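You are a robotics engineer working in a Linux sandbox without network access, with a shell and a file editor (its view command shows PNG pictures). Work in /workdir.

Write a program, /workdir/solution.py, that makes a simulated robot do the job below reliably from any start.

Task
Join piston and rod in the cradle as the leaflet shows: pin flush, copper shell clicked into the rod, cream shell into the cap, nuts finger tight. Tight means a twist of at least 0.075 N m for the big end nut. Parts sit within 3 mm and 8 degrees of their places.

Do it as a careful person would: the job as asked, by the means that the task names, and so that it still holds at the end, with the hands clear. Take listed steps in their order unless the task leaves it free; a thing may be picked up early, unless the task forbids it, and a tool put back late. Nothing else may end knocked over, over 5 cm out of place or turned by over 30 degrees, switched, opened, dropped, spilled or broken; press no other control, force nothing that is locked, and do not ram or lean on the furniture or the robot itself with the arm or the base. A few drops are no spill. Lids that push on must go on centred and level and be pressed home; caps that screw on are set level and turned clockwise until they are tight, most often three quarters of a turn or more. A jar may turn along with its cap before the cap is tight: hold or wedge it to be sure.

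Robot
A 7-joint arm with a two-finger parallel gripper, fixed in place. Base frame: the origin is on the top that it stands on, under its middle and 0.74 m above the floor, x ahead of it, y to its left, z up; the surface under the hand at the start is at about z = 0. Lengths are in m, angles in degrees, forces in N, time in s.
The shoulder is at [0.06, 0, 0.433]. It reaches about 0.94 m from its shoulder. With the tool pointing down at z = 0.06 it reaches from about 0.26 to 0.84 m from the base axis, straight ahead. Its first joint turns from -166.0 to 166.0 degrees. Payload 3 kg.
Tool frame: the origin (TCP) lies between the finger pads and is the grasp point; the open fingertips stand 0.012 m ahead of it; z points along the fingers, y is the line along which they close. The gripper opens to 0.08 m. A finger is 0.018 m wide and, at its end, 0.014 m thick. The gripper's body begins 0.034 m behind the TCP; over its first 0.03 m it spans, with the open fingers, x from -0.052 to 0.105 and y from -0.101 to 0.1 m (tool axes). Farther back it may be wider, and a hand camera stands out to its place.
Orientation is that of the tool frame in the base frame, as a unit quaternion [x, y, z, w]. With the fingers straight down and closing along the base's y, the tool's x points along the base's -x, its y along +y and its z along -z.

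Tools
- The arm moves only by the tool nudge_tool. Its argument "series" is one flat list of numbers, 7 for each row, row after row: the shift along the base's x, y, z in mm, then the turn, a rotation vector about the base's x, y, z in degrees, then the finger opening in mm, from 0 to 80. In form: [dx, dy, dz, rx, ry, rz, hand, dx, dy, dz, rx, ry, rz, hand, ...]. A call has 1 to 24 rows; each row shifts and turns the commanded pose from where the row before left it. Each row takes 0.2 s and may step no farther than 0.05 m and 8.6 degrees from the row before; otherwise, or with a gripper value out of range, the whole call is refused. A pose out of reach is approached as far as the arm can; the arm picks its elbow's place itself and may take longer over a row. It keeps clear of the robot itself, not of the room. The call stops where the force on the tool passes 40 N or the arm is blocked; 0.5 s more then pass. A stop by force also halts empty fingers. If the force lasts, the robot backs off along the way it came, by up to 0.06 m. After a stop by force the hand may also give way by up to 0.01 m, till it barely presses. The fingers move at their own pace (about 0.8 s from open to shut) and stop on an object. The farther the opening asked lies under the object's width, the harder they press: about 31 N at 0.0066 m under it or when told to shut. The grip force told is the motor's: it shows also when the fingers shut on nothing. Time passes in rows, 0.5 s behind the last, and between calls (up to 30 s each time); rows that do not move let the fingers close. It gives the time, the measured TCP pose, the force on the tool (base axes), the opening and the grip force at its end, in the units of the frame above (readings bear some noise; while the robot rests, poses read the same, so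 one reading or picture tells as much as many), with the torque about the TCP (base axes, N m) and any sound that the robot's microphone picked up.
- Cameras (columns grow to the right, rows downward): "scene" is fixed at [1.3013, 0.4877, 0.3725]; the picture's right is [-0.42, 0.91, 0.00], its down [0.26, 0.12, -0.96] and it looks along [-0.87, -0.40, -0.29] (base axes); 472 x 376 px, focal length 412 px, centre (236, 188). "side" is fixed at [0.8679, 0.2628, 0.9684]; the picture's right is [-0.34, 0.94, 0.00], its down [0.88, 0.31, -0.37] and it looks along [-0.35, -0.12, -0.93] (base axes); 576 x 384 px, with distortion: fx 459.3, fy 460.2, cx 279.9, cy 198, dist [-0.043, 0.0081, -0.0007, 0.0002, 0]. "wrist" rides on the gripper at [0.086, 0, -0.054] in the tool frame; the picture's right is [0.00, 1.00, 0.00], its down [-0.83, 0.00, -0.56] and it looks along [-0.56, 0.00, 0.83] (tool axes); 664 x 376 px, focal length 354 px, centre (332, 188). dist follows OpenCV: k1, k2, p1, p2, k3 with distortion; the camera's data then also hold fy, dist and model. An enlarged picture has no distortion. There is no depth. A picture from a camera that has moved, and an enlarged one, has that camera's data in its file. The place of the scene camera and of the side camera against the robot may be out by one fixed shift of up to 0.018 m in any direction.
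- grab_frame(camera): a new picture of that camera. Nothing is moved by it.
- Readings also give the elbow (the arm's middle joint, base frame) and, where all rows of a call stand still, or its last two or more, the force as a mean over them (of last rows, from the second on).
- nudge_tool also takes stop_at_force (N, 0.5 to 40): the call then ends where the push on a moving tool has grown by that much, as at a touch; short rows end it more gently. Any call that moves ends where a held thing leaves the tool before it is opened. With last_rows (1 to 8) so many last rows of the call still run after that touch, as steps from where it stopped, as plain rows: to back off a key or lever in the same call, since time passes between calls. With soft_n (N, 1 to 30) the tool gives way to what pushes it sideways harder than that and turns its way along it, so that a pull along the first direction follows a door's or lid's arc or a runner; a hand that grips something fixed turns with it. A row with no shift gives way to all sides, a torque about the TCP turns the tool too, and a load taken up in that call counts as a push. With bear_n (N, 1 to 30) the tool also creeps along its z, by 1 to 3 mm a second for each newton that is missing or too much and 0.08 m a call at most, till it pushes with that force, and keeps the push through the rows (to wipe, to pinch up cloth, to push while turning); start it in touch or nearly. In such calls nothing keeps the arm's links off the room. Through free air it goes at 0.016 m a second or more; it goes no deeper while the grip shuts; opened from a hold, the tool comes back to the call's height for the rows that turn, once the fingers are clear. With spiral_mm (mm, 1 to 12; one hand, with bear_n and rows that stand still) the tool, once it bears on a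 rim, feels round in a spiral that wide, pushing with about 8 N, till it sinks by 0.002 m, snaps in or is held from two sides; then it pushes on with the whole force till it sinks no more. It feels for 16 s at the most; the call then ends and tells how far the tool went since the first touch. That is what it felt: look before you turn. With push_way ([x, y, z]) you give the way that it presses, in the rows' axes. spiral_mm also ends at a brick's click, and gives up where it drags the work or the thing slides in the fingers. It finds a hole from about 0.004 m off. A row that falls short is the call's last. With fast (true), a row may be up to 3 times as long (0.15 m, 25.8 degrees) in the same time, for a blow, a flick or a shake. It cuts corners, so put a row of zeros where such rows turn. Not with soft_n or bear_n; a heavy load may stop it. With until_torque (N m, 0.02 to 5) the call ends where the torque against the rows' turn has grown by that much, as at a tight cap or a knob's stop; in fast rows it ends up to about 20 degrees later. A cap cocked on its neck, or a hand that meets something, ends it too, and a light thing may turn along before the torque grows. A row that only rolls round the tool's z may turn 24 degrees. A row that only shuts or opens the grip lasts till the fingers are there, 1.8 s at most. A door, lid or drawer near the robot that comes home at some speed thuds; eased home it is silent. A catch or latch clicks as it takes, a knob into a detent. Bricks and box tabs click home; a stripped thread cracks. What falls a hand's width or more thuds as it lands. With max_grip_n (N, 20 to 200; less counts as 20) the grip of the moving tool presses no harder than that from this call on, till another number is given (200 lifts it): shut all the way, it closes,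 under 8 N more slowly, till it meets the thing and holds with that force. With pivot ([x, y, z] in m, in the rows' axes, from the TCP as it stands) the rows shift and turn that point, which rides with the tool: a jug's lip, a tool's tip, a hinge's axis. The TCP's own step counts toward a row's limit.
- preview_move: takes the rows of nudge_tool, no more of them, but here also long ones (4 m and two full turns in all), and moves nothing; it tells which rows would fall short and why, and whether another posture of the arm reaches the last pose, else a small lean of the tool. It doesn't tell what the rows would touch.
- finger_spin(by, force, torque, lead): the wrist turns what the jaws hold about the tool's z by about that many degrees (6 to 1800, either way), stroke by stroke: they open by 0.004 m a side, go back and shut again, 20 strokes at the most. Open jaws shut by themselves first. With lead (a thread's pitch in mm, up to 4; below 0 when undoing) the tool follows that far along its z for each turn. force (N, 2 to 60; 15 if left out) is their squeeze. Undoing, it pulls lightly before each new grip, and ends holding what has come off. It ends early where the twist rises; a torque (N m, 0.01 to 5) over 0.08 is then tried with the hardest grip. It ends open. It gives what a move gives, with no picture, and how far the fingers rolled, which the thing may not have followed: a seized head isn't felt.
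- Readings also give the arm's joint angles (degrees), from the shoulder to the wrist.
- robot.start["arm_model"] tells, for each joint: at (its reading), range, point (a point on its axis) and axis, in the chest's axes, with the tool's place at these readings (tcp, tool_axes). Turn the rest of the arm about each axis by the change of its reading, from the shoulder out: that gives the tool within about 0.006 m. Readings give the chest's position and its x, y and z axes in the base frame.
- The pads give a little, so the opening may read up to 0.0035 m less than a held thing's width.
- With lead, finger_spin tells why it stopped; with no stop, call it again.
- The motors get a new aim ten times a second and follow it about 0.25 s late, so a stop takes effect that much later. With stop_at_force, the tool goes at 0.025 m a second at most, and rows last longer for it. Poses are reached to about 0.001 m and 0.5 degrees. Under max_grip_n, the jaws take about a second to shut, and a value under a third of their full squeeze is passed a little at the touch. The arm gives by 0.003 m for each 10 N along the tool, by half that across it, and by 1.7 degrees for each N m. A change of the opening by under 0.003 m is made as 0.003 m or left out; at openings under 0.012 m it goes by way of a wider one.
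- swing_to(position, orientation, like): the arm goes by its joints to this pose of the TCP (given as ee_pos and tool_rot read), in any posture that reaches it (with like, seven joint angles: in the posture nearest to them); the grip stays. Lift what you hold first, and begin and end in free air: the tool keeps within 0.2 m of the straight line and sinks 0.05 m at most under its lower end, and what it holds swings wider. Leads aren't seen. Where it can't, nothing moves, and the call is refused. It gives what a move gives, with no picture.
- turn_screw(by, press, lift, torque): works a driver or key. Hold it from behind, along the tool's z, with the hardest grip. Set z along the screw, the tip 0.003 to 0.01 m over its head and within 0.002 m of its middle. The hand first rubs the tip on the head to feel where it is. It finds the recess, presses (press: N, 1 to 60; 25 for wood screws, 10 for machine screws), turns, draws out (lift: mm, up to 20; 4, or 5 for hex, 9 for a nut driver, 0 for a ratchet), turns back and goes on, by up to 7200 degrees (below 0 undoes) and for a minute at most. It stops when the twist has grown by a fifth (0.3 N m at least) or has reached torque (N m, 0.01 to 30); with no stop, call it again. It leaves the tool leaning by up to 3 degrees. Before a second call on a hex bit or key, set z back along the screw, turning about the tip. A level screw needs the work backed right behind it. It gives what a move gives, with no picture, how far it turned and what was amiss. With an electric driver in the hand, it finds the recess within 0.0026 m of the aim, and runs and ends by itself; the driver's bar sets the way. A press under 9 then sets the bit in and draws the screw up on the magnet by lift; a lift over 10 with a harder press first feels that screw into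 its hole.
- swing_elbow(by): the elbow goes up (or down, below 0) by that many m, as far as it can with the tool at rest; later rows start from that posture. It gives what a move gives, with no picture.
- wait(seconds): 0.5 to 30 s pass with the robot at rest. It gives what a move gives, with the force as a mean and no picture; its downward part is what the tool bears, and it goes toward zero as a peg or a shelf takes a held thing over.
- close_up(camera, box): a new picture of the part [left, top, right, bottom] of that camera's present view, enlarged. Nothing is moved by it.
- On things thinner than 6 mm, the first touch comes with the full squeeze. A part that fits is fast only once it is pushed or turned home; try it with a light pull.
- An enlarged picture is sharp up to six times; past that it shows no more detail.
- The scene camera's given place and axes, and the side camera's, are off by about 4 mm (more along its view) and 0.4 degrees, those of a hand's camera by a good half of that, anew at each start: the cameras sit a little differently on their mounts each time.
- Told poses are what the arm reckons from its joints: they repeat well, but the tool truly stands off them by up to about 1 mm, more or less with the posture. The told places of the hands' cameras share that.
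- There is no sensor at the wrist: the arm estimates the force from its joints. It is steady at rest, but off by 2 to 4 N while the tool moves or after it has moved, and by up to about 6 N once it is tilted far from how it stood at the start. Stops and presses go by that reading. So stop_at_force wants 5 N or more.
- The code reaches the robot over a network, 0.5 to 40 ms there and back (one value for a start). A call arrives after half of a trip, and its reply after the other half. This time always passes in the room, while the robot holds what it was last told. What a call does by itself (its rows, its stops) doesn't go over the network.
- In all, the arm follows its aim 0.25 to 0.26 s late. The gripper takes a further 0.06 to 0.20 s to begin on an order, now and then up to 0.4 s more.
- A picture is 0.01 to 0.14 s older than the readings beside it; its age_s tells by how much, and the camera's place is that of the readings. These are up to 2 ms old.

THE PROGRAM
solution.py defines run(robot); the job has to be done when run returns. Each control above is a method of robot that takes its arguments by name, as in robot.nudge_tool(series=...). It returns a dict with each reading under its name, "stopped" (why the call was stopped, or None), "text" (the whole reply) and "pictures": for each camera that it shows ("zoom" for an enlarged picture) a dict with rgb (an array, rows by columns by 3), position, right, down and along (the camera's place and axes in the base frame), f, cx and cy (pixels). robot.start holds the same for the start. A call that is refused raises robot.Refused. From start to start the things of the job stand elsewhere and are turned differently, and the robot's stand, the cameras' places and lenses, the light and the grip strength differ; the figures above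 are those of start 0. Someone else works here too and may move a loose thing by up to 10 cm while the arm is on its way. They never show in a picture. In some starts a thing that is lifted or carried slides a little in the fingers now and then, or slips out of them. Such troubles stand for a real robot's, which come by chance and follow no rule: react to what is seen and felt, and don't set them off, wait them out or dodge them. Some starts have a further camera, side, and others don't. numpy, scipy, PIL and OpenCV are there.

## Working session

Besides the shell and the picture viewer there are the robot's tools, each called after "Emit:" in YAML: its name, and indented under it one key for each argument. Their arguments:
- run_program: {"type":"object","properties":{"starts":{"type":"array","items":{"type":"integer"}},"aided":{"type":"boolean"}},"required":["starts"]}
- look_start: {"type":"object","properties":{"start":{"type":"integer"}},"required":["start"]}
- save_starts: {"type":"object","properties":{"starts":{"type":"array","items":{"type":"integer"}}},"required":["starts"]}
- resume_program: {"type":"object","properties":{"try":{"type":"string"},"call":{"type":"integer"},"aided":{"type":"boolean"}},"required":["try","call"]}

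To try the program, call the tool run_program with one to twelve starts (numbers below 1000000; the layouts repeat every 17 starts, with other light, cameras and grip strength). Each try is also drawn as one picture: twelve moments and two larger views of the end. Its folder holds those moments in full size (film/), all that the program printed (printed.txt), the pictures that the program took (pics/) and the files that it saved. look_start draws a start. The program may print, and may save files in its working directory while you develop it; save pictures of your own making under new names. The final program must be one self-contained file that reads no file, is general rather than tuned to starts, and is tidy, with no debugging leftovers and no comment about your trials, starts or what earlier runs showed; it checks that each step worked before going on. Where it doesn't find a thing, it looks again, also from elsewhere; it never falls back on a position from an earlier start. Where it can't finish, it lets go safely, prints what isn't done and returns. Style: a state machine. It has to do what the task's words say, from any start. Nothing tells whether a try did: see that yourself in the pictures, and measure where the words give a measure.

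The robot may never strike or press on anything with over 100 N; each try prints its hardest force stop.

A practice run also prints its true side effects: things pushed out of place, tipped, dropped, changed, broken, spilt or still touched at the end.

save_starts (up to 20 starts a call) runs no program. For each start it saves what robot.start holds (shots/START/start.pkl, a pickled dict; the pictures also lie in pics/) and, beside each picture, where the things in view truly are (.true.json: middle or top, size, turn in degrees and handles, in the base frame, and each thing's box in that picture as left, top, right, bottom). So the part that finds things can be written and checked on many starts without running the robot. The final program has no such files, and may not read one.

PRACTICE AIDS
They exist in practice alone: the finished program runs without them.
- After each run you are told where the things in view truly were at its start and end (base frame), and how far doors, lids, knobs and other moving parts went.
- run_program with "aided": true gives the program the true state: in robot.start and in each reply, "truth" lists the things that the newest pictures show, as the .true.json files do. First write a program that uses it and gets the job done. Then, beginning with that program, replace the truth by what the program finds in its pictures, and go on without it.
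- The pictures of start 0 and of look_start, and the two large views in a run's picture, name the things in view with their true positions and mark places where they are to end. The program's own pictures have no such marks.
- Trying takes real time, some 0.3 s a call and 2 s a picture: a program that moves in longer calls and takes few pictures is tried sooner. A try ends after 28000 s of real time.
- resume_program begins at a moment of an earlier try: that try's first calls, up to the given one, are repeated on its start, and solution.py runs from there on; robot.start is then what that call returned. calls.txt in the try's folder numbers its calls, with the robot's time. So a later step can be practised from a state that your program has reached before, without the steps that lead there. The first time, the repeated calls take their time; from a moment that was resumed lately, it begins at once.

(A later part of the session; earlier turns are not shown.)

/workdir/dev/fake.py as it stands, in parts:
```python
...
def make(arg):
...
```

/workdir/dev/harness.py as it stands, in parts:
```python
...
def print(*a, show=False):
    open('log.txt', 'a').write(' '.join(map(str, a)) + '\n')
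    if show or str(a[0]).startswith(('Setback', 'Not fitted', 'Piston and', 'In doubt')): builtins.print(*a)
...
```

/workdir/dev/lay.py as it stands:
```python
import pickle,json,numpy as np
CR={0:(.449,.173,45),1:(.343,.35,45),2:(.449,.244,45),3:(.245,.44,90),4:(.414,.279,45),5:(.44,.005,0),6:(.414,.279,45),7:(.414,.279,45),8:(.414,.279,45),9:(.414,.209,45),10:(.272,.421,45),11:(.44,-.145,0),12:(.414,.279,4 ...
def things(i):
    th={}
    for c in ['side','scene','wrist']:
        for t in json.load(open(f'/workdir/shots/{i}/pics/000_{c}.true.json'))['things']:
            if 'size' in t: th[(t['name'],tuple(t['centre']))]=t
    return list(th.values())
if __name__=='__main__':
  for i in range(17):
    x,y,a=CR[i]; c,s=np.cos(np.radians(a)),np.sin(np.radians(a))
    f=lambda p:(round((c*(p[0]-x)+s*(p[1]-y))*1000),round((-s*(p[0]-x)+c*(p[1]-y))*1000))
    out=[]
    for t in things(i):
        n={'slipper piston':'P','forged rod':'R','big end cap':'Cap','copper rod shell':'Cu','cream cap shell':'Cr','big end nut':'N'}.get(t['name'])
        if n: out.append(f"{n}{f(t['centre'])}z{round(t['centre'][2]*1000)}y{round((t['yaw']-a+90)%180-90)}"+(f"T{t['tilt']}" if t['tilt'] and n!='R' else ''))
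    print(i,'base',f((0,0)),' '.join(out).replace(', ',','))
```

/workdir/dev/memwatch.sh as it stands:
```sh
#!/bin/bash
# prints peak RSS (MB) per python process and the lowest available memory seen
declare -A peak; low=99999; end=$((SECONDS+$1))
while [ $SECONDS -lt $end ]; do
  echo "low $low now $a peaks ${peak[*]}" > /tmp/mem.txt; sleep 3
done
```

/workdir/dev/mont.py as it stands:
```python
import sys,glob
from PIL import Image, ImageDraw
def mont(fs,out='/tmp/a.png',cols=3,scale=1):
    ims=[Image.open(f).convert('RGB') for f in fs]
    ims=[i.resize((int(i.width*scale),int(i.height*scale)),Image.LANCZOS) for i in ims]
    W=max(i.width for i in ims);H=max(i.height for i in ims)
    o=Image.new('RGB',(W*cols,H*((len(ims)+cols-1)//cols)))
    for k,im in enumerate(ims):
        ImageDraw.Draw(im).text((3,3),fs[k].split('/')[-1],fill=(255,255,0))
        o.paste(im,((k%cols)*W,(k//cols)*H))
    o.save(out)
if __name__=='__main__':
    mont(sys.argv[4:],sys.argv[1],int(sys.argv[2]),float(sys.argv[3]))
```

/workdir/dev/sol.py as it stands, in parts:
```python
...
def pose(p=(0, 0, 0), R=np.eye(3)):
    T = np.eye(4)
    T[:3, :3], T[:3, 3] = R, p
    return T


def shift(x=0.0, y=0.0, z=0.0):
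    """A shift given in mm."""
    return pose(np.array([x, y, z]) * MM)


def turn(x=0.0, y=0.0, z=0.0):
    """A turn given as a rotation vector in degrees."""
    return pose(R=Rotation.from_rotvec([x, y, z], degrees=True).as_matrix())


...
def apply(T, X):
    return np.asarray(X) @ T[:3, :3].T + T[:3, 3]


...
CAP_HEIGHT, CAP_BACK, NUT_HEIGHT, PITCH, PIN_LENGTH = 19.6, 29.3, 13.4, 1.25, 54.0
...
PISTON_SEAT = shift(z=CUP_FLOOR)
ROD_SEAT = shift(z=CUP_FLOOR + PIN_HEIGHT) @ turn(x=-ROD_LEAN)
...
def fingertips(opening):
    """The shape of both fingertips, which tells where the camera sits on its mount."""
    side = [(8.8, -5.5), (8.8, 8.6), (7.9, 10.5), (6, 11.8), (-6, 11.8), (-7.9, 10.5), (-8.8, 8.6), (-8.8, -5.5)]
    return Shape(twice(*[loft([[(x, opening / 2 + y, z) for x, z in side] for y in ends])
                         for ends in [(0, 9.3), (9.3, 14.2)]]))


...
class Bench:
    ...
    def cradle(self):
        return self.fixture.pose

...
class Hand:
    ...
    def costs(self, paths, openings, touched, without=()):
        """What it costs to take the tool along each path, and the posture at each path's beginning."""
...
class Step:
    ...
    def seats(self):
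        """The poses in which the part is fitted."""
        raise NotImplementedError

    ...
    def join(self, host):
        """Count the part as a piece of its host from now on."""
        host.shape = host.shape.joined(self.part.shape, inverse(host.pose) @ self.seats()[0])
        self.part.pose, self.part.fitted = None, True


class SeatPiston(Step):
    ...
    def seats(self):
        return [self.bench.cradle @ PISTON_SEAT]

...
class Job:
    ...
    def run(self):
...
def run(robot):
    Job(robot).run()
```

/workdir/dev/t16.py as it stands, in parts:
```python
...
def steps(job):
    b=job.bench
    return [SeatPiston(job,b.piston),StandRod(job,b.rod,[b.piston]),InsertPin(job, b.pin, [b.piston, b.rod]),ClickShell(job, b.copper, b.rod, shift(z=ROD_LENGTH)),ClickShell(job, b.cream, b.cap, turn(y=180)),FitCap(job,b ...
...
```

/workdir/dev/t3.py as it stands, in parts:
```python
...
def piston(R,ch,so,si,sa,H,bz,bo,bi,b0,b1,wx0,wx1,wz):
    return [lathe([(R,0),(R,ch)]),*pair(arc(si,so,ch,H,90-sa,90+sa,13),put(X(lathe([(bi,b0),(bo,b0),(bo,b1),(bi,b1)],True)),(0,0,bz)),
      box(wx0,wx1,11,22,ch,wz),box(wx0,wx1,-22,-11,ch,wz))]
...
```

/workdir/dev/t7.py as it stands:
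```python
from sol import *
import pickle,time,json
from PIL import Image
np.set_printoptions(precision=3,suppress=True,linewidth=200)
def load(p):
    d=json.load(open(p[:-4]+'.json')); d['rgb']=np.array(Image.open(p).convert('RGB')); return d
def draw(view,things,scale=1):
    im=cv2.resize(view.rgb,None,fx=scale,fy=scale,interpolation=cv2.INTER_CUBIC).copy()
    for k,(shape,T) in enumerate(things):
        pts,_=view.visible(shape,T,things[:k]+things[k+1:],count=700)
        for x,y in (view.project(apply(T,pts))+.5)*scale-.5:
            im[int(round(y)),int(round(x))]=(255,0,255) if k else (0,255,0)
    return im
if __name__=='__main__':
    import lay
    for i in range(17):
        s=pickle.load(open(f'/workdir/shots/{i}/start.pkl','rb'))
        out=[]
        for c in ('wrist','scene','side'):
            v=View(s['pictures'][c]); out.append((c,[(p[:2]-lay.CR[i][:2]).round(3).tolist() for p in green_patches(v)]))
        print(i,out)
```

View /workdir/runs/042_start726/film.png

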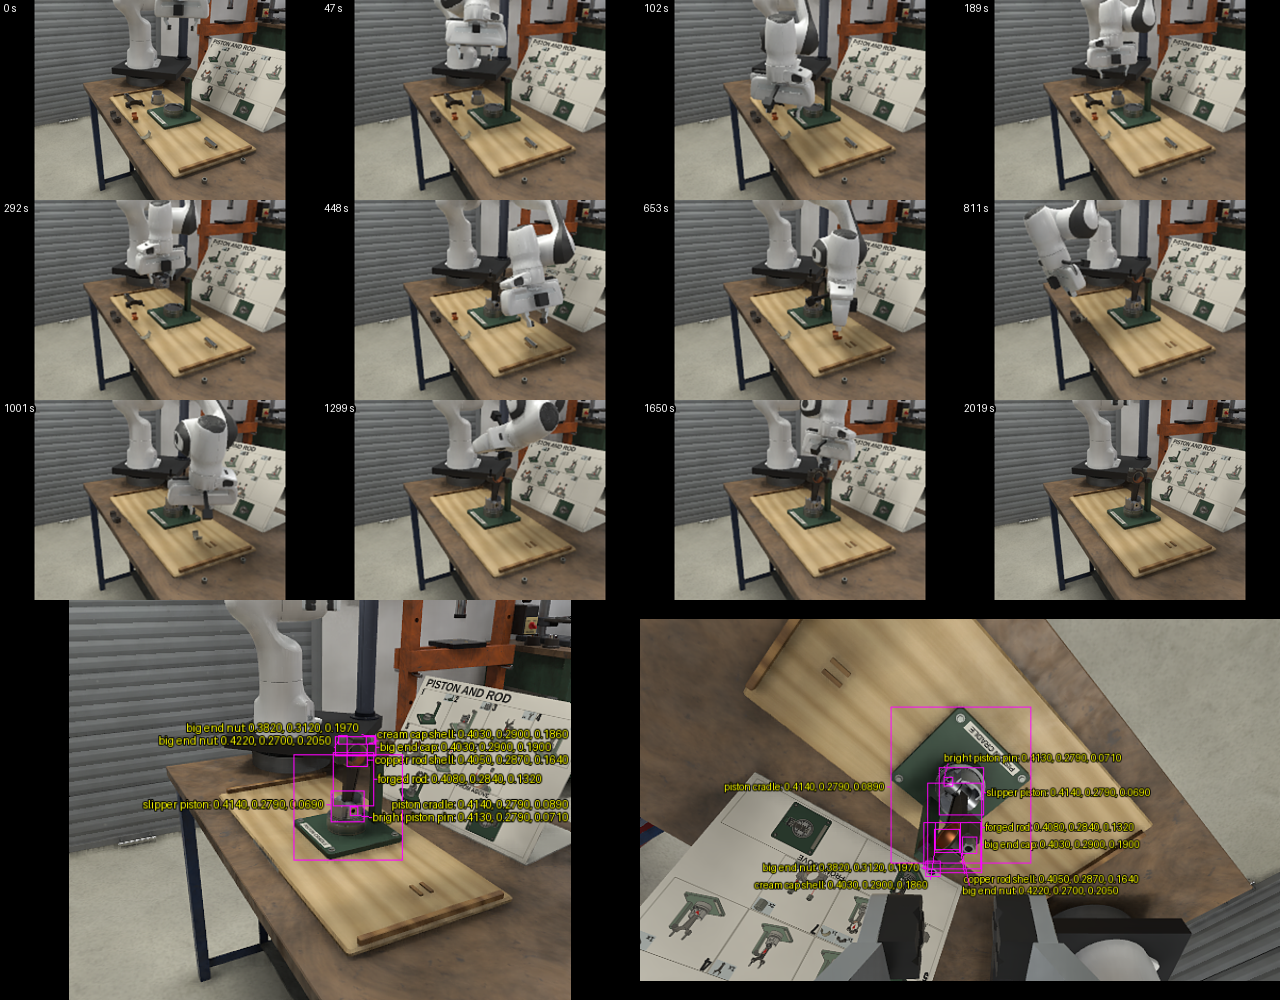

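```bash
cd /workdir/runs/042_start726 && cat printed.txt | head -20; ls pics | wc -l; awk '$2>1000 && $2<1330' calls.txt | grep -v swing_to | awk '{printf "%s:%s:%s ", $1,int($2),substr($4,1,5)}' | cut -c1-3500; cat /workdir/dev/pic.py; uptime
```

```text
Setback: the piston has slipped out of the fingers.
Setback: the copper shell is not where it seemed to be.
Setback: the cream shell has slipped out of the fingers.
Setback: the fingers met something on their way to the cream shell.
Setback: the fingers met something on their way to the cream shell.
Setback: the fingers met something on their way to the cream shell.
Setback: the cream shell has slipped out of the fingers.
Piston and rod are joined.
716
731:1007:nudge 732:1007:close 733:1008:nudge 734:1011:nudge 735:1012:nudge 736:1013:nudge 737:1014:nudge 738:1016:nudge 739:1019:nudge 741:1021:grab_ 743:1023:close 744:1023:close 745:1023:close 746:1023:close 748:1025:close 749:1025:close 750:1025:close 751:1025:close 755:1029:close 756:1029:close 757:1029:close 758:1029:close 760:1031:close 761:1031:close 762:1031:close 763:1031:close 765:1033:close 766:1033:close 767:1033:close 768:1033:close 771:1039:close 772:1039:close 773:1039:close 774:1039:close 776:1043:close 778:1049:close 781:1053:close 785:1061:close 787:1064:close 789:1071:close 792:1078:nudge 793:1078:close 794:1079:nudge 795:1080:nudge 796:1083:nudge 797:1084:nudge 798:1086:nudge 799:1086:nudge 804:1094:close 805:1095:nudge 806:1096:nudge 807:1097:nudge 808:1098:nudge 809:1100:nudge 810:1101:nudge 812:1103:close 815:1111:close 817:1114:close 821:1122:close 823:1125:close 825:1132:close 827:1135:nudge 828:1135:close 829:1136:nudge 830:1139:nudge 831:1140:nudge 832:1142:nudge 845:1153:close 846:1154:nudge 847:1154:grab_ 848:1155:nudge 849:1157:nudge 850:1158:nudge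 851:1159:nudge 852:1160:nudge 853:1162:nudge 854:1163:nudge 855:1164:nudge 856:1165:nudge 857:1165:nudge 858:1166:nudge 859:1168:nudge 862:1172:close 866:1180:close 869:1184:close 872:1190:close 874:1192:close 877:1195:close 879:1199:close 882:1205:close 887:1222:nudge 888:1222:close 889:1222:nudge 890:1225:nudge 891:1227:nudge 892:1228:nudge 900:1238:grab_ 901:1239:nudge 902:1241:nudge 903:1242:nudge 904:1243:nudge 907:1246:close 911:1254:close 913:1257:close 916:1261:close 919:1266:close 922:1270:close 924:1274:nudge 925:1274:close 926:1275:nudge 927:1278:nudge 928:1279:nudge 929:1280:nudge 949:1302:grab_ 950:1303:nudge 951:1303:grab_ 952:1304:nudge 953:1307:nudge 954:1308:nudge 955:1309:nudge 959:1316:close 962:1320:close 964:1322:close 967:1326:close 
"""pic.py cols scale run:call ... -> /tmp/m.png"""
from off import *
import subprocess, os
os.system('rm -f /tmp/m.png')
fs=[Run(a.split(':')[0]).files[int(n)] for a in sys.argv[3:] for n in a.split(':')[1].split(',')]
subprocess.run(['python3','/workdir/dev/mont.py','/tmp/m.png',sys.argv[1],sys.argv[2],*fs])
 07:34:57 up  5:51,  0 users,  load average: 0.00, 0.10, 0.75
```

```bash
cd /workdir/runs/042_start726 && awk '$2>690 && $2<1010' calls.txt | grep -v swing_to | awk '{printf "%s:%s:%s ", $1,int($2),substr($4,1,1)}' | cut -c1-3500
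```

```text
517:693:c 520:696:c 522:698:c 524:702:c 527:707:c 530:713:c 532:716:c 535:723:c 537:730:n 538:730:c 539:730:n 540:731:n 541:734:n 542:735:n 543:736:n 552:746:n 553:747:n 554:750:n 556:752:g 558:756:c 559:756:c 560:756:c 561:756:c 563:758:c 564:758:c 565:758:c 566:758:c 570:762:c 571:762:c 572:762:c 573:762:c 575:764:c 576:764:c 577:764:c 578:765:c 580:766:c 581:767:c 582:767:c 583:767:c 586:772:c 587:772:c 588:772:c 589:772:c 592:778:c 596:785:c 598:788:c 601:793:c 604:797:c 608:805:c 611:813:n 612:813:c 613:814:n 614:816:n 615:816:n 616:817:n 617:819:n 618:822:n 620:824:g 622:828:c 625:835:c 628:840:c 631:847:c 635:860:n 636:860:c 637:861:n 638:861:n 639:863:n 640:863:n 641:864:n 642:866:n 643:869:n 645:872:g 647:875:c 650:881:c 652:883:c 655:890:c 660:902:n 661:902:c 662:903:n 663:904:n 664:906:n 665:907:n 666:908:n 667:909:n 668:912:n 671:916:g 674:920:c 677:926:c 679:929:c 683:937:c 686:944:n 687:945:c 688:945:n 689:948:n 690:949:n 691:951:n 707:964:c 708:965:n 709:966:n 710:967:n 711:968:n 712:969:n 715:972:c 717:979:c 719:982:c 722:988:c 725:992:c 727:998:c 731:1007:n 732:1007:c 733:1008:n 
```

```bash
cd /workdir/dev && python3 pic.py 3 0.6 042_start726:604,608,612,636,661,687
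```

```text
Traceback (most recent call last):
  File "/workdir/dev/pic.py", line 5, in <module>
    fs=[Run(a.split(':')[0]).files[int(n)] for a in sys.argv[3:] for n in a.split(':')[1].split(',')]
        ~~~^^^^^^^^^^^^^^^^^
  File "/workdir/dev/off.py", line 14, in __init__
    s.st=pickle.load(open(s.d+f'/state_{state}.pkl' if state else fs[-1],'rb'))
                                                                  ~~^^^^
IndexError: list index out of range
```

View /tmp/m.png

```text
The path /tmp/m.png does not exist. Please provide a valid path.
```

```bash
cd /workdir/dev && ls ../runs/042_start726/pics | sed -n '1,4p;400,404p'; sed -n 8,24p off.py
```

```text
000_scene.json
000_scene.png
000_side.json
000_side.png
448_zoom.png
449_zoom.json
449_zoom.png
450_zoom.json
450_zoom.png
class Run:
    def __init__(s, name, state=None):
        s.d='/workdir/runs/'+name
        s.calls=[int(l.split()[0]) for l in open(s.d+'/calls.txt') if l.split()[-1] in ('close_up','grab_frame')]
        s.files=dict(zip(s.calls,sorted((f for f in glob.glob(s.d+'/pics/*.png') if '/000_' not in f),key=lambda f:int(f.split('/')[-1].split('_')[0]))))
        fs=sorted(glob.glob(s.d+'/state_*.pkl'),key=lambda f:int(f.split('_')[-1][:-4]))
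        s.st=pickle.load(open(s.d+f'/state_{state}.pkl' if state else fs[-1],'rb'))
        s.bench=Bench(); s.bench.fixture.pose=s.bench.board=s.st['cradle']
        for p,(T,f) in zip(s.bench.parts,s.st['parts']): p.pose,p.fitted=T,f
        for p,x in zip(s.bench.parts,s.st.get('solids',[])):
            if x: p.shape=Shape(x)
        s.sight=Sight(None,s.bench)
    def wrap(s,p,opening=80):
        v=View(p,s.st['corr']); v.rgb=np.uint8(np.clip(p['rgb'],0,255)); v.hand=fingers(opening).grown(0.4).at(inverse(MOUNT@s.st['corr'])); return v
    def view(s,n,opening=80): return s.wrap(load(s.files[n]),opening)
    def mosaics(s): 
        out=[];skip=0
```

```bash
cd /workdir/dev && cat > pic.py <<'E'
"""pic.py cols scale run:call,call ... -> /tmp/m.png"""
import subprocess, os, sys, glob
os.system('rm -f /tmp/m.png')
def files(name):
    d='/workdir/runs/'+name
    calls=[int(l.split()[0]) for l in open(d+'/calls.txt') if l.split()[-1] in ('close_up','grab_frame')]
    return dict(zip(calls,sorted((f for f in glob.glob(d+'/pics/*.png') if '/000_' not in f),key=lambda f:int(f.split('/')[-1].split('_')[0]))))
fs=[files(a.split(':')[0])[int(n)] for a in sys.argv[3:] for n in a.split(':')[1].split(',')]
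subprocess.run(['python3','/workdir/dev/mont.py','/tmp/m.png',sys.argv[1],sys.argv[2],*fs])
E
python3 pic.py 3 0.6 042_start726:604,608,612,636,661,687
```

```text
(no output)
```

View /tmp/m.png

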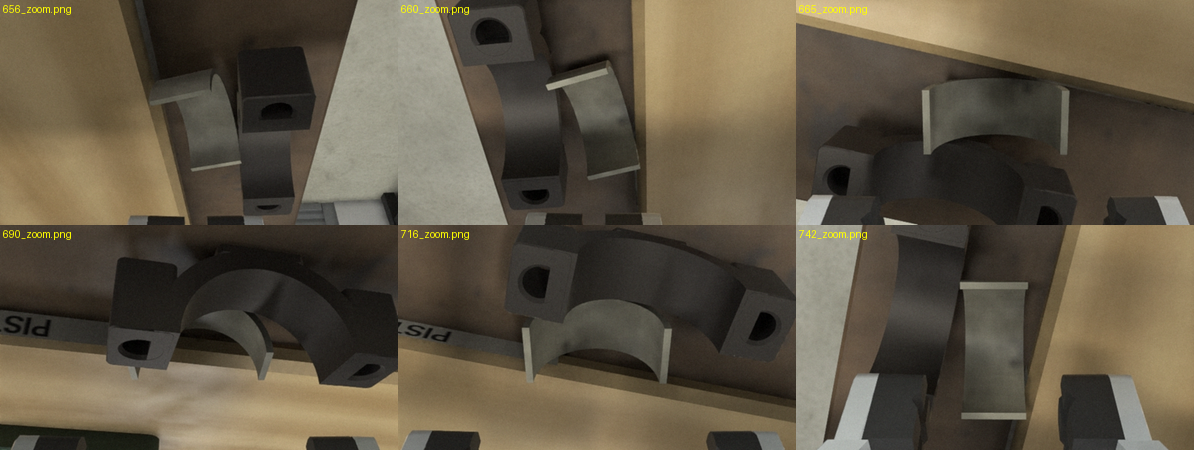

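```bash
cd /workdir && setsid nohup dev/memwatch.sh 4000 >/tmp/memwatch.log 2>&1 & sleep 8; cat /tmp/mem.txt /tmp/memwatch.log; md5sum /workdir/solution.py
```

```text
bash: line 89: setsid: command not found
b2cf615fa1ba072e2ac9c7fb0cd3fa8d  /workdir/solution.pycat: /tmp/mem.txt: No such file or directory
```

Emit:
run_program:
  starts: [816,818,820,822,825,826,829,832]

```text
start 816: the program ran to its end; ended at 1324 s after 762 calls; force stops 0; side effects: none; picture: runs/043_start816/film.png
truly, at the start (base frame, m): slipper piston middle [0.349, 0.077, 0.036], turned -10.0 degrees; forged rod middle [0.379, -0.038, 0.022], turned -53.0 degrees; bright piston pin middle [0.604, 0.343, 0.02], turned -41.0 degrees; big end cap middle [0.53, 0.027, 0.027], turned 96.0 degrees; copper rod shell middle [0.49, 0.364, 0.023], turned -9.0 degrees; cream cap shell middle [0.545, 0.277, 0.023], turned -100.0 degrees; big end nut middle [0.648, 0.088, 0.007], turned -86.0 degrees; big end nut middle [0.757, 0.368, 0.007], turned -45.0 degrees; piston cradle middle [0.449, 0.173, 0.089], turned 45.0 degrees; piston job board middle [0.463, 0.159, 0.012], turned 45.0 degrees
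truly, at the end (base frame, m): slipper piston middle [0.449, 0.173, 0.069], turned 44.0 degrees; forged rod middle [0.444, 0.178, 0.132], turned 44.0 degrees; bright piston pin middle [0.449, 0.173, 0.071], turned 134.0 degrees; big end cap middle [0.438, 0.184, 0.19], turned -136.0 degrees; copper rod shell middle [0.441, 0.181, 0.164], turned 44.0 degrees; cream cap shell middle [0.438, 0.184, 0.186], turned -136.0 degrees; big end nut middle [0.417, 0.206, 0.198], turned -119.0 degrees; big end nut middle [0.458, 0.164, 0.205], turned -2.0 degrees; piston cradle middle [0.449, 0.173, 0.089], turned 45.0 degrees
Piston and rod are joined.

start 818: the program ran to its end; ended at 1803 s after 1119 calls; force stops 0; side effects: none; picture: runs/043_start818/film.png
truly, at the start (base frame, m): slipper piston middle [0.314, 0.18, 0.036], turned 161.0 degrees; forged rod middle [0.379, 0.033, 0.022], turned -54.0 degrees; bright piston pin middle [0.604, 0.414, 0.02], turned -42.0 degrees; big end cap middle [0.546, 0.16, 0.027], turned 88.0 degrees; copper rod shell middle [0.525, 0.401, 0.023], turned -59.0 degrees; cream cap shell middle [0.625, 0.208, 0.023], turned -143.0 degrees; big end nut middle [0.633, 0.543, 0.007], turned 97.0 degrees; big end nut middle [0.601, 0.311, 0.019], turned -44.0 degrees; piston cradle middle [0.449, 0.244, 0.089], turned 45.0 degrees; piston job board middle [0.463, 0.23, 0.012], turned 45.0 degrees; piston leaflet middle [0.179, 0.432, 0.133], turned 38.0 degrees
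truly, at the end (base frame, m): slipper piston middle [0.449, 0.244, 0.069], turned -135.0 degrees; forged rod middle [0.444, 0.249, 0.132], turned -136.0 degrees; bright piston pin middle [0.449, 0.243, 0.071], turned 135.0 degrees; big end cap middle [0.438, 0.255, 0.19], turned -136.0 degrees; copper rod shell middle [0.441, 0.252, 0.164], turned 45.0 degrees; cream cap shell middle [0.438, 0.254, 0.186], turned 43.0 degrees; big end nut middle [0.458, 0.234, 0.205], turned 118.0 degrees; big end nut middle [0.417, 0.276, 0.198], turned 62.0 degrees; piston cradle middle [0.449, 0.244, 0.089], turned 45.0 degrees
Setback: the piston has slipped out of the fingers.
Setback: the piston has slipped out of the fingers.
Setback: the pin has slipped out of the fingers.
Setback: the first nut has slipped out of the fingers.
Setback: the first nut is not where it seemed to be.
Piston and rod are joined.

start 820: the program ran to its end; ended at 635 s after 456 calls; force stops 0; side effects: none; picture: runs/043_start820/film.png
truly, at the start (base frame, m): slipper piston middle [0.262, 0.134, 0.036], turned 45.0 degrees; forged rod middle [0.344, 0.068, 0.022], turned -52.0 degrees; bright piston pin middle [0.569, 0.449, 0.02], turned -42.0 degrees; big end cap middle [0.445, 0.419, 0.027], turned -160.0 degrees; copper rod shell middle [0.591, 0.276, 0.023], turned -63.0 degrees; cream cap shell middle [0.465, 0.108, 0.023], turned 58.0 degrees; big end nut middle [0.57, 0.155, 0.007], turned 156.0 degrees; big end nut middle [0.515, 0.418, 0.019], turned -18.0 degrees; piston leaflet middle [0.227, 0.453, 0.133], turned 46.0 degrees; piston cradle middle [0.414, 0.279, 0.089], turned 45.0 degrees; piston job board middle [0.428, 0.265, 0.012], turned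 45.0 degrees
truly, at the end (base frame, m): slipper piston middle [0.414, 0.28, 0.07], turned 45.0 degrees; forged rod middle [0.409, 0.285, 0.132], turned -135.0 degrees; bright piston pin middle [0.393, 0.26, 0.071], turned -38.0 degrees; big end cap middle [0.445, 0.419, 0.027], turned -160.0 degrees; copper rod shell middle [0.591, 0.276, 0.023], turned -63.0 degrees; cream cap shell middle [0.465, 0.108, 0.023], turned 58.0 degrees; big end nut middle [0.57, 0.155, 0.007], turned 156.0 degrees; big end nut middle [0.573, 0.369, 0.019], turned 4.0 degrees; piston cradle middle [0.414, 0.279, 0.089], turned 45.0 degrees
Setback: the pin has slipped out of the fingers.
Setback: the fingers cannot get at the pin.
Setback: the fingers cannot get at the pin.
Setback: the fingers cannot get at the pin.
Setback: the fingers cannot get at the pin.
Setback: the fingers cannot get at the pin.
Setback: the fingers cannot get at the pin.
Setback: the fingers cannot get at the pin.
Setback: the fingers cannot get at the pin.
Setback: the fingers cannot get at the pin.
Setback: the fingers cannot get at the pin.
Setback: the fingers cannot get at the pin.
Not fitted: pin, copper shell, cream shell, cap, first nut, second nut.

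start 822: the program ran to its end; ended at 1275 s after 710 calls; force stops 0; side effects: none; picture: runs/043_start822/film.png
truly, at the start (base frame, m): slipper piston middle [0.562, 0.227, 0.036], turned -59.0 degrees; forged rod middle [0.344, 0.068, 0.022], turned -57.0 degrees; bright piston pin middle [0.569, 0.449, 0.02], turned -43.0 degrees; big end cap middle [0.285, 0.197, 0.027], turned -54.0 degrees; copper rod shell middle [0.688, 0.283, 0.011], turned 37.0 degrees; cream cap shell middle [0.731, 0.339, 0.011], turned 138.0 degrees; big end nut middle [0.545, 0.379, 0.019], turned 32.0 degrees; big end nut middle [0.495, 0.419, 0.019], turned 106.0 degrees; piston leaflet middle [0.183, 0.431, 0.133], turned 42.0 degrees; piston cradle middle [0.414, 0.279, 0.089], turned 45.0 degrees; piston job board middle [0.428, 0.265, 0.012], turned 45.0 degrees
truly, at the end (base frame, m): slipper piston middle [0.414, 0.279, 0.069], turned -136.0 degrees; forged rod middle [0.408, 0.284, 0.132], turned -136.0 degrees; bright piston pin middle [0.414, 0.279, 0.071], turned 134.0 degrees; big end cap middle [0.403, 0.29, 0.19], turned 44.0 degrees; copper rod shell middle [0.405, 0.287, 0.164], turned 44.0 degrees; cream cap shell middle [0.403, 0.29, 0.186], turned 43.0 degrees; big end nut middle [0.382, 0.312, 0.198], turned 1.0 degrees; big end nut middle [0.422, 0.27, 0.205], turned 59.0 degrees; piston cradle middle [0.414, 0.279, 0.089], turned 45.0 degrees
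Piston and rod are joined.

start 825: the program ran to its end; ended at 1315 s after 700 calls; force stops 0; side effects: none; picture: runs/043_start825/film.png
truly, at the start (base frame, m): slipper piston middle [0.505, 0.039, 0.032], turned -63.0 degrees; forged rod middle [0.344, -0.002, 0.022], turned -72.0 degrees; bright piston pin middle [0.569, 0.379, 0.02], turned -43.0 degrees; big end cap middle [0.568, 0.129, 0.027], turned 79.0 degrees; copper rod shell middle [0.636, 0.167, 0.012], turned 38.0 degrees; cream cap shell middle [0.506, 0.303, 0.023], turned -33.0 degrees; big end nut middle [0.539, 0.188, 0.019], turned -108.0 degrees; big end nut middle [0.454, 0.325, 0.019], turned 96.0 degrees; piston cradle middle [0.414, 0.209, 0.089], turned 45.0 degrees; piston job board middle [0.428, 0.195, 0.012], turned 45.0 degrees
truly, at the end (base frame, m): slipper piston middle [0.414, 0.208, 0.069], turned 45.0 degrees; forged rod middle [0.408, 0.214, 0.132], turned -136.0 degrees; bright piston pin middle [0.414, 0.208, 0.071], turned 135.0 degrees; big end cap middle [0.403, 0.22, 0.19], turned -136.0 degrees; copper rod shell middle [0.405, 0.217, 0.164], turned 44.0 degrees; cream cap shell middle [0.403, 0.219, 0.186], turned 44.0 degrees; big end nut middle [0.422, 0.199, 0.205], turned -122.0 degrees; big end nut middle [0.382, 0.241, 0.198], turned 121.0 degrees; piston cradle middle [0.414, 0.209, 0.089], turned 45.0 degrees
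Piston and rod are joined.

start 826: the program ran to its end; ended at 1287 s after 665 calls; force stops 0; side effects: none; picture: runs/043_start826/film.png
truly, at the start (base frame, m): slipper piston middle [0.12, 0.276, 0.036], turned 45.0 degrees; forged rod middle [0.202, 0.21, 0.022], turned -53.0 degrees; bright piston pin middle [0.428, 0.591, 0.02], turned -42.0 degrees; big end cap middle [0.339, 0.564, 0.027], turned 133.0 degrees; copper rod shell middle [0.606, 0.479, 0.011], turned 68.0 degrees; cream cap shell middle [0.42, 0.489, 0.023], turned -61.0 degrees; big end nut middle [0.444, 0.45, 0.019], turned 73.0 degrees; big end nut middle [0.393, 0.337, 0.019], turned 157.0 degrees; piston cradle middle [0.272, 0.421, 0.089], turned 45.0 degrees; piston job board middle [0.286, 0.407, 0.012], turned 45.0 degrees
truly, at the end (base frame, m): slipper piston middle [0.273, 0.42, 0.069], turned 44.0 degrees; forged rod middle [0.267, 0.426, 0.132], turned -136.0 degrees; bright piston pin middle [0.273, 0.421, 0.071], turned -46.0 degrees; big end cap middle [0.261, 0.43, 0.19], turned -136.0 degrees; copper rod shell middle [0.264, 0.429, 0.164], turned 45.0 degrees; cream cap shell middle [0.262, 0.43, 0.186], turned 44.0 degrees; big end nut middle [0.281, 0.411, 0.205], turned -70.0 degrees; big end nut middle [0.24, 0.453, 0.198], turned 61.0 degrees; piston cradle middle [0.272, 0.421, 0.089], turned 45.0 degrees
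Piston and rod are joined.

start 829: the program ran to its end; ended at 1550 s after 915 calls; force stops 0; side effects: none; picture: runs/043_start829/film.png
truly, at the start (base frame, m): slipper piston middle [0.34, 0.23, 0.036], turned 90.0 degrees; forged rod middle [0.445, 0.241, 0.022], turned -12.0 degrees; bright piston pin middle [0.335, 0.67, 0.02], turned 3.0 degrees; big end cap middle [0.508, 0.571, 0.027], turned 15.0 degrees; copper rod shell middle [0.36, 0.33, 0.023], turned -92.0 degrees; cream cap shell middle [0.391, 0.575, 0.023], turned -4.0 degrees; big end nut middle [0.466, 0.361, 0.019], turned -14.0 degrees; big end nut middle [0.534, 0.47, 0.007], turned 176.0 degrees; piston cradle middle [0.345, 0.44, 0.089], turned 90.0 degrees; piston job board middle [0.365, 0.44, 0.012], turned 90.0 degrees
truly, at the end (base frame, m): slipper piston middle [0.346, 0.44, 0.069], turned 89.0 degrees; forged rod middle [0.338, 0.44, 0.132], turned 89.0 degrees; bright piston pin middle [0.346, 0.44, 0.071], turned -1.0 degrees; big end cap middle [0.33, 0.44, 0.19], turned 89.0 degrees; copper rod shell middle [0.334, 0.44, 0.164], turned 89.0 degrees; cream cap shell middle [0.33, 0.44, 0.186], turned 88.0 degrees; big end nut middle [0.3, 0.44, 0.198], turned -75.0 degrees; big end nut middle [0.358, 0.439, 0.205], turned -19.0 degrees; piston cradle middle [0.345, 0.44, 0.089], turned 90.0 degrees
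Setback: the cap is not where it seemed to be.
Setback: the cream shell has slipped out of the fingers.
Setback: the second nut has slipped out of the fingers.
Piston and rod are joined.

start 832: the program ran to its end; ended at 1338 s after 785 calls; force stops 0; side effects: none; picture: runs/043_start832/film.png
truly, at the start (base frame, m): slipper piston middle [0.201, 0.211, 0.036], turned 67.0 degrees; forged rod middle [0.273, 0.068, 0.022], turned -57.0 degrees; bright piston pin middle [0.499, 0.449, 0.02], turned -42.0 degrees; big end cap middle [0.511, 0.243, 0.027], turned 36.0 degrees; copper rod shell middle [0.477, 0.209, 0.023], turned 13.0 degrees; cream cap shell middle [0.512, 0.331, 0.023], turned 85.0 degrees; big end nut middle [0.58, 0.545, 0.007], turned 18.0 degrees; big end nut middle [0.321, 0.407, 0.019], turned -71.0 degrees; piston cradle middle [0.343, 0.279, 0.089], turned 45.0 degrees; piston job board middle [0.357, 0.265, 0.012], turned 45.0 degrees
truly, at the end (base frame, m): slipper piston middle [0.343, 0.279, 0.069], turned 44.0 degrees; forged rod middle [0.338, 0.284, 0.132], turned -136.0 degrees; bright piston pin middle [0.343, 0.279, 0.071], turned 134.0 degrees; big end cap middle [0.332, 0.29, 0.19], turned 44.0 degrees; copper rod shell middle [0.335, 0.287, 0.164], turned 44.0 degrees; cream cap shell middle [0.332, 0.289, 0.186], turned 44.0 degrees; big end nut middle [0.311, 0.312, 0.198], turned 1.0 degrees; big end nut middle [0.352, 0.269, 0.205], turned 118.0 degrees; piston cradle middle [0.343, 0.279, 0.089], turned 45.0 degrees
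Setback: the copper shell has slipped out of the fingers.
Piston and rod are joined.
```

```bash
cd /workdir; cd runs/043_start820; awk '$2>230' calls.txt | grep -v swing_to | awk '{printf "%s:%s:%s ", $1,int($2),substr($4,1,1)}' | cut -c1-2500
```

```text
153:230:c 156:241:c 159:246:c 161:250:n 162:250:g 163:251:n 164:253:n 165:255:n 166:256:n 181:271:g 182:272:n 183:272:g 184:273:n 185:276:n 186:277:n 187:278:n 188:279:n 191:285:c 194:288:c 196:290:c 199:293:c 201:296:c 204:303:c 208:310:n 209:310:c 210:310:n 211:313:n 212:315:n 213:316:n 225:328:n 226:330:n 227:333:n 229:335:g 232:340:c 233:340:c 234:340:c 235:340:c 237:342:c 238:342:c 239:342:c 240:342:c 244:346:c 245:346:c 246:346:c 247:346:c 249:348:c 250:348:c 251:348:c 252:348:c 254:350:c 255:350:c 256:350:c 257:350:c 260:355:c 261:355:c 262:355:c 263:356:c 265:360:c 270:370:c 274:378:c 277:381:c 280:385:c 285:395:c 289:404:n 290:404:c 291:405:n 292:408:n 293:409:n 294:410:n 312:439:c 313:440:n 314:440:c 315:441:n 316:443:n 317:444:n 318:444:c 319:444:n 320:447:n 321:448:n 322:449:n 323:450:n 324:451:n 325:453:n 326:456:n 329:459:g 332:463:c 337:469:c 338:470:n 339:472:n 340:475:n 343:478:g 345:481:c 350:486:c 351:488:n 352:489:n 353:492:n 356:496:g 358:498:c 363:504:c 364:505:n 365:507:n 366:510:n 369:513:g 371:516:c 376:521:c 377:523:n 378:524:n 379:527:n 382:531:g 384:533:c 389:539:c 390:540:n 391:542:n 392:545:n 395:548:g 397:551:c 401:555:c 402:557:n 403:559:n 404:562:n 407:565:g 409:568:c 413:572:c 414:574:n 415:576:n 416:579:n 419:582:g 421:585:c 425:589:c 426:591:n 427:593:n 428:596:n 431:599:g 433:601:c 437:606:c 438:608:n 439:609:n 440:612:n 443:616:g 445:618:c 449:623:c 450:624:n 451:626:n 452:629:n 455:632:g 
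```

View /workdir/runs/043_start820/film.png

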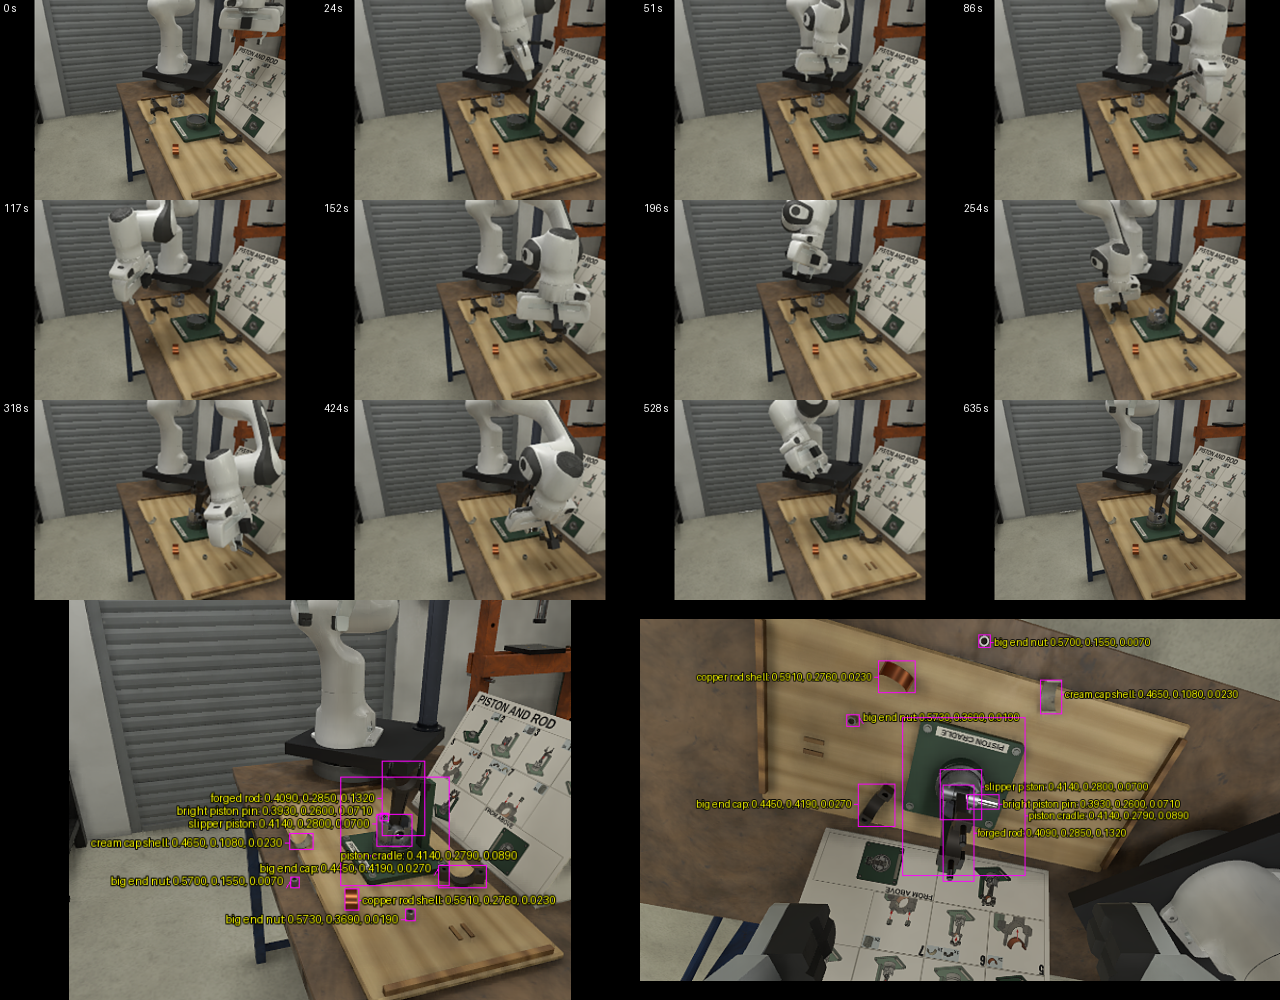

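```bash
cd /workdir/dev && cat > t_push.py <<'E'
from fake import *
for i in range(17):
    job=make(str(i)); b=job.bench; rod=b.cradle@ROD_SEAT
    b.piston.pose=b.cradle@PISTON_SEAT; b.rod.pose=rod; st=job.steps[2]; out=[]
    for seat in st.seats():
        b.pin.pose=seat@shift(x=-27); row=[]
        for swing in (0,20,40,60,-20,-40,-60):
            paths=[];costs=[]
            for tilt,roll in product(range(24,81,4),(0,180)):
                tool=turn(y=180-tilt)@turn(z=roll); tips=apply(tool,fingertips(0).corners); nose=tips[tips[:,0].argmax()]*[1,0,1]
                paths.append([seat@turn(x=swing)@shift(x=-PIN_LENGTH/2-back)@pose(-nose)@tool for back in (50,0)]); costs.append(abs(tilt-64)/20)
            c,q=job.hand.costs(paths,[0]*len(paths),[b.pin,b.piston,b.rod]); c=c+costs
            row.append(f'{c.min():.1f}@{24+4*(c.argmin()//2)}' if np.isfinite(c.min()) else '-')
        out.append(' '.join(f'{r:>7}' for r in row))
    print(f'{i:2}',np.round(b.cradle[:2,3],2),'-X:',out[0],'| +X:',out[1])
E
python3 t_push.py
```

```text
 0 [0.45 0.17] -X:  1.0@64  2.5@56  3.5@28       -  4.0@64  7.1@32       - | +X:  0.6@60  2.1@56  3.9@32       -  2.2@56  3.3@28       -
 1 [0.34 0.35] -X:  5.0@32  3.5@32  3.7@28       -  4.0@40  5.9@32       - | +X:  0.8@56  2.3@56  3.9@32       -  2.2@56  3.4@28       -
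 2 [0.45 0.24] -X:  1.8@68  2.6@32  3.5@28       -  5.1@32  5.7@32       - | +X:  0.8@56  2.2@56  3.9@32       -  2.4@56  3.4@28       -
 3 [0.24 0.44] -X:  1.8@56  2.4@56  3.4@28       -  6.0@28  6.7@32       - | +X:  0.9@56  2.3@56       -       -  3.1@32  3.6@28       -
 4 [0.41 0.28] -X:  4.4@32  2.7@32  3.5@28       -  4.7@32  5.7@32       - | +X:  0.8@56  2.3@36       -       -  2.3@56  3.4@28       -
 5 [0.44 0.01] -X:  6.7@28  3.4@32  3.8@28       -  4.2@36  6.9@32       - | +X:  0.4@64  2.1@56  3.9@32       -  2.7@32       -       -
 6 [0.41 0.28] -X:  4.4@32  2.7@32  3.5@28       -  4.7@32  5.7@32       - | +X:  0.8@56  2.2@56  3.9@32       -  2.3@56  3.4@28       -
 7 [0.41 0.28] -X:  4.4@32  2.7@32  3.5@28       -  4.7@32  5.7@32       - | +X:  0.8@56  2.2@56       -       -  2.3@56  3.4@28       -
 8 [0.41 0.28] -X:  4.4@32  2.7@32  3.5@28       -  4.7@32  5.7@32       - | +X:  0.8@56  2.2@56  3.9@32       -  2.3@56       -       -
 9 [0.41 0.21] -X:  3.6@40  2.6@32  3.5@28       -  6.7@28  6.5@32       - | +X:  0.5@64  2.1@56  3.9@32       -  2.1@56       -       -
10 [0.27 0.42] -X:  1.9@56  5.4@28  4.0@28       -  2.5@56  6.0@32       - | +X:  0.9@56  2.3@36  3.9@32       -  2.3@56  3.4@28       -
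11 [ 0.44 -0.14] -X:  1.0@64  2.5@56  3.5@28       -       -  7.6@32       - | +X:  0.7@56  2.1@56  3.9@32       -  2.1@56  3.3@28       -
12 [0.41 0.28] -X:  4.4@32  2.7@32  3.5@28       -  4.7@32  5.7@32       - | +X:  0.8@56  2.2@56  3.9@32       -  2.3@56  3.4@28       -
13 [0.35 0.44] -X:  0.9@60  2.3@56  3.4@28       -  3.0@56       -       - | +X:  2.0@44  2.4@36  3.9@32       -  3.9@32  3.6@28       -
14 [0.38 0.31] -X:  5.0@32  3.0@32       -       -  4.5@36  5.8@32       - | +X:  0.8@56  2.2@56  3.9@32       -  2.2@56  3.4@28       -
15 [0.27 0.35] -X:       -       -  4.0@28       -       -       -       - | +X:  0.9@56  2.1@56  3.9@32       -  2.1@56  3.4@28       -
16 [0.34 0.28] -X:  6.2@28  3.2@32  3.7@28       -  4.4@32       -       - | +X:  0.5@64  2.1@56       -       -  2.1@56       -       -
```

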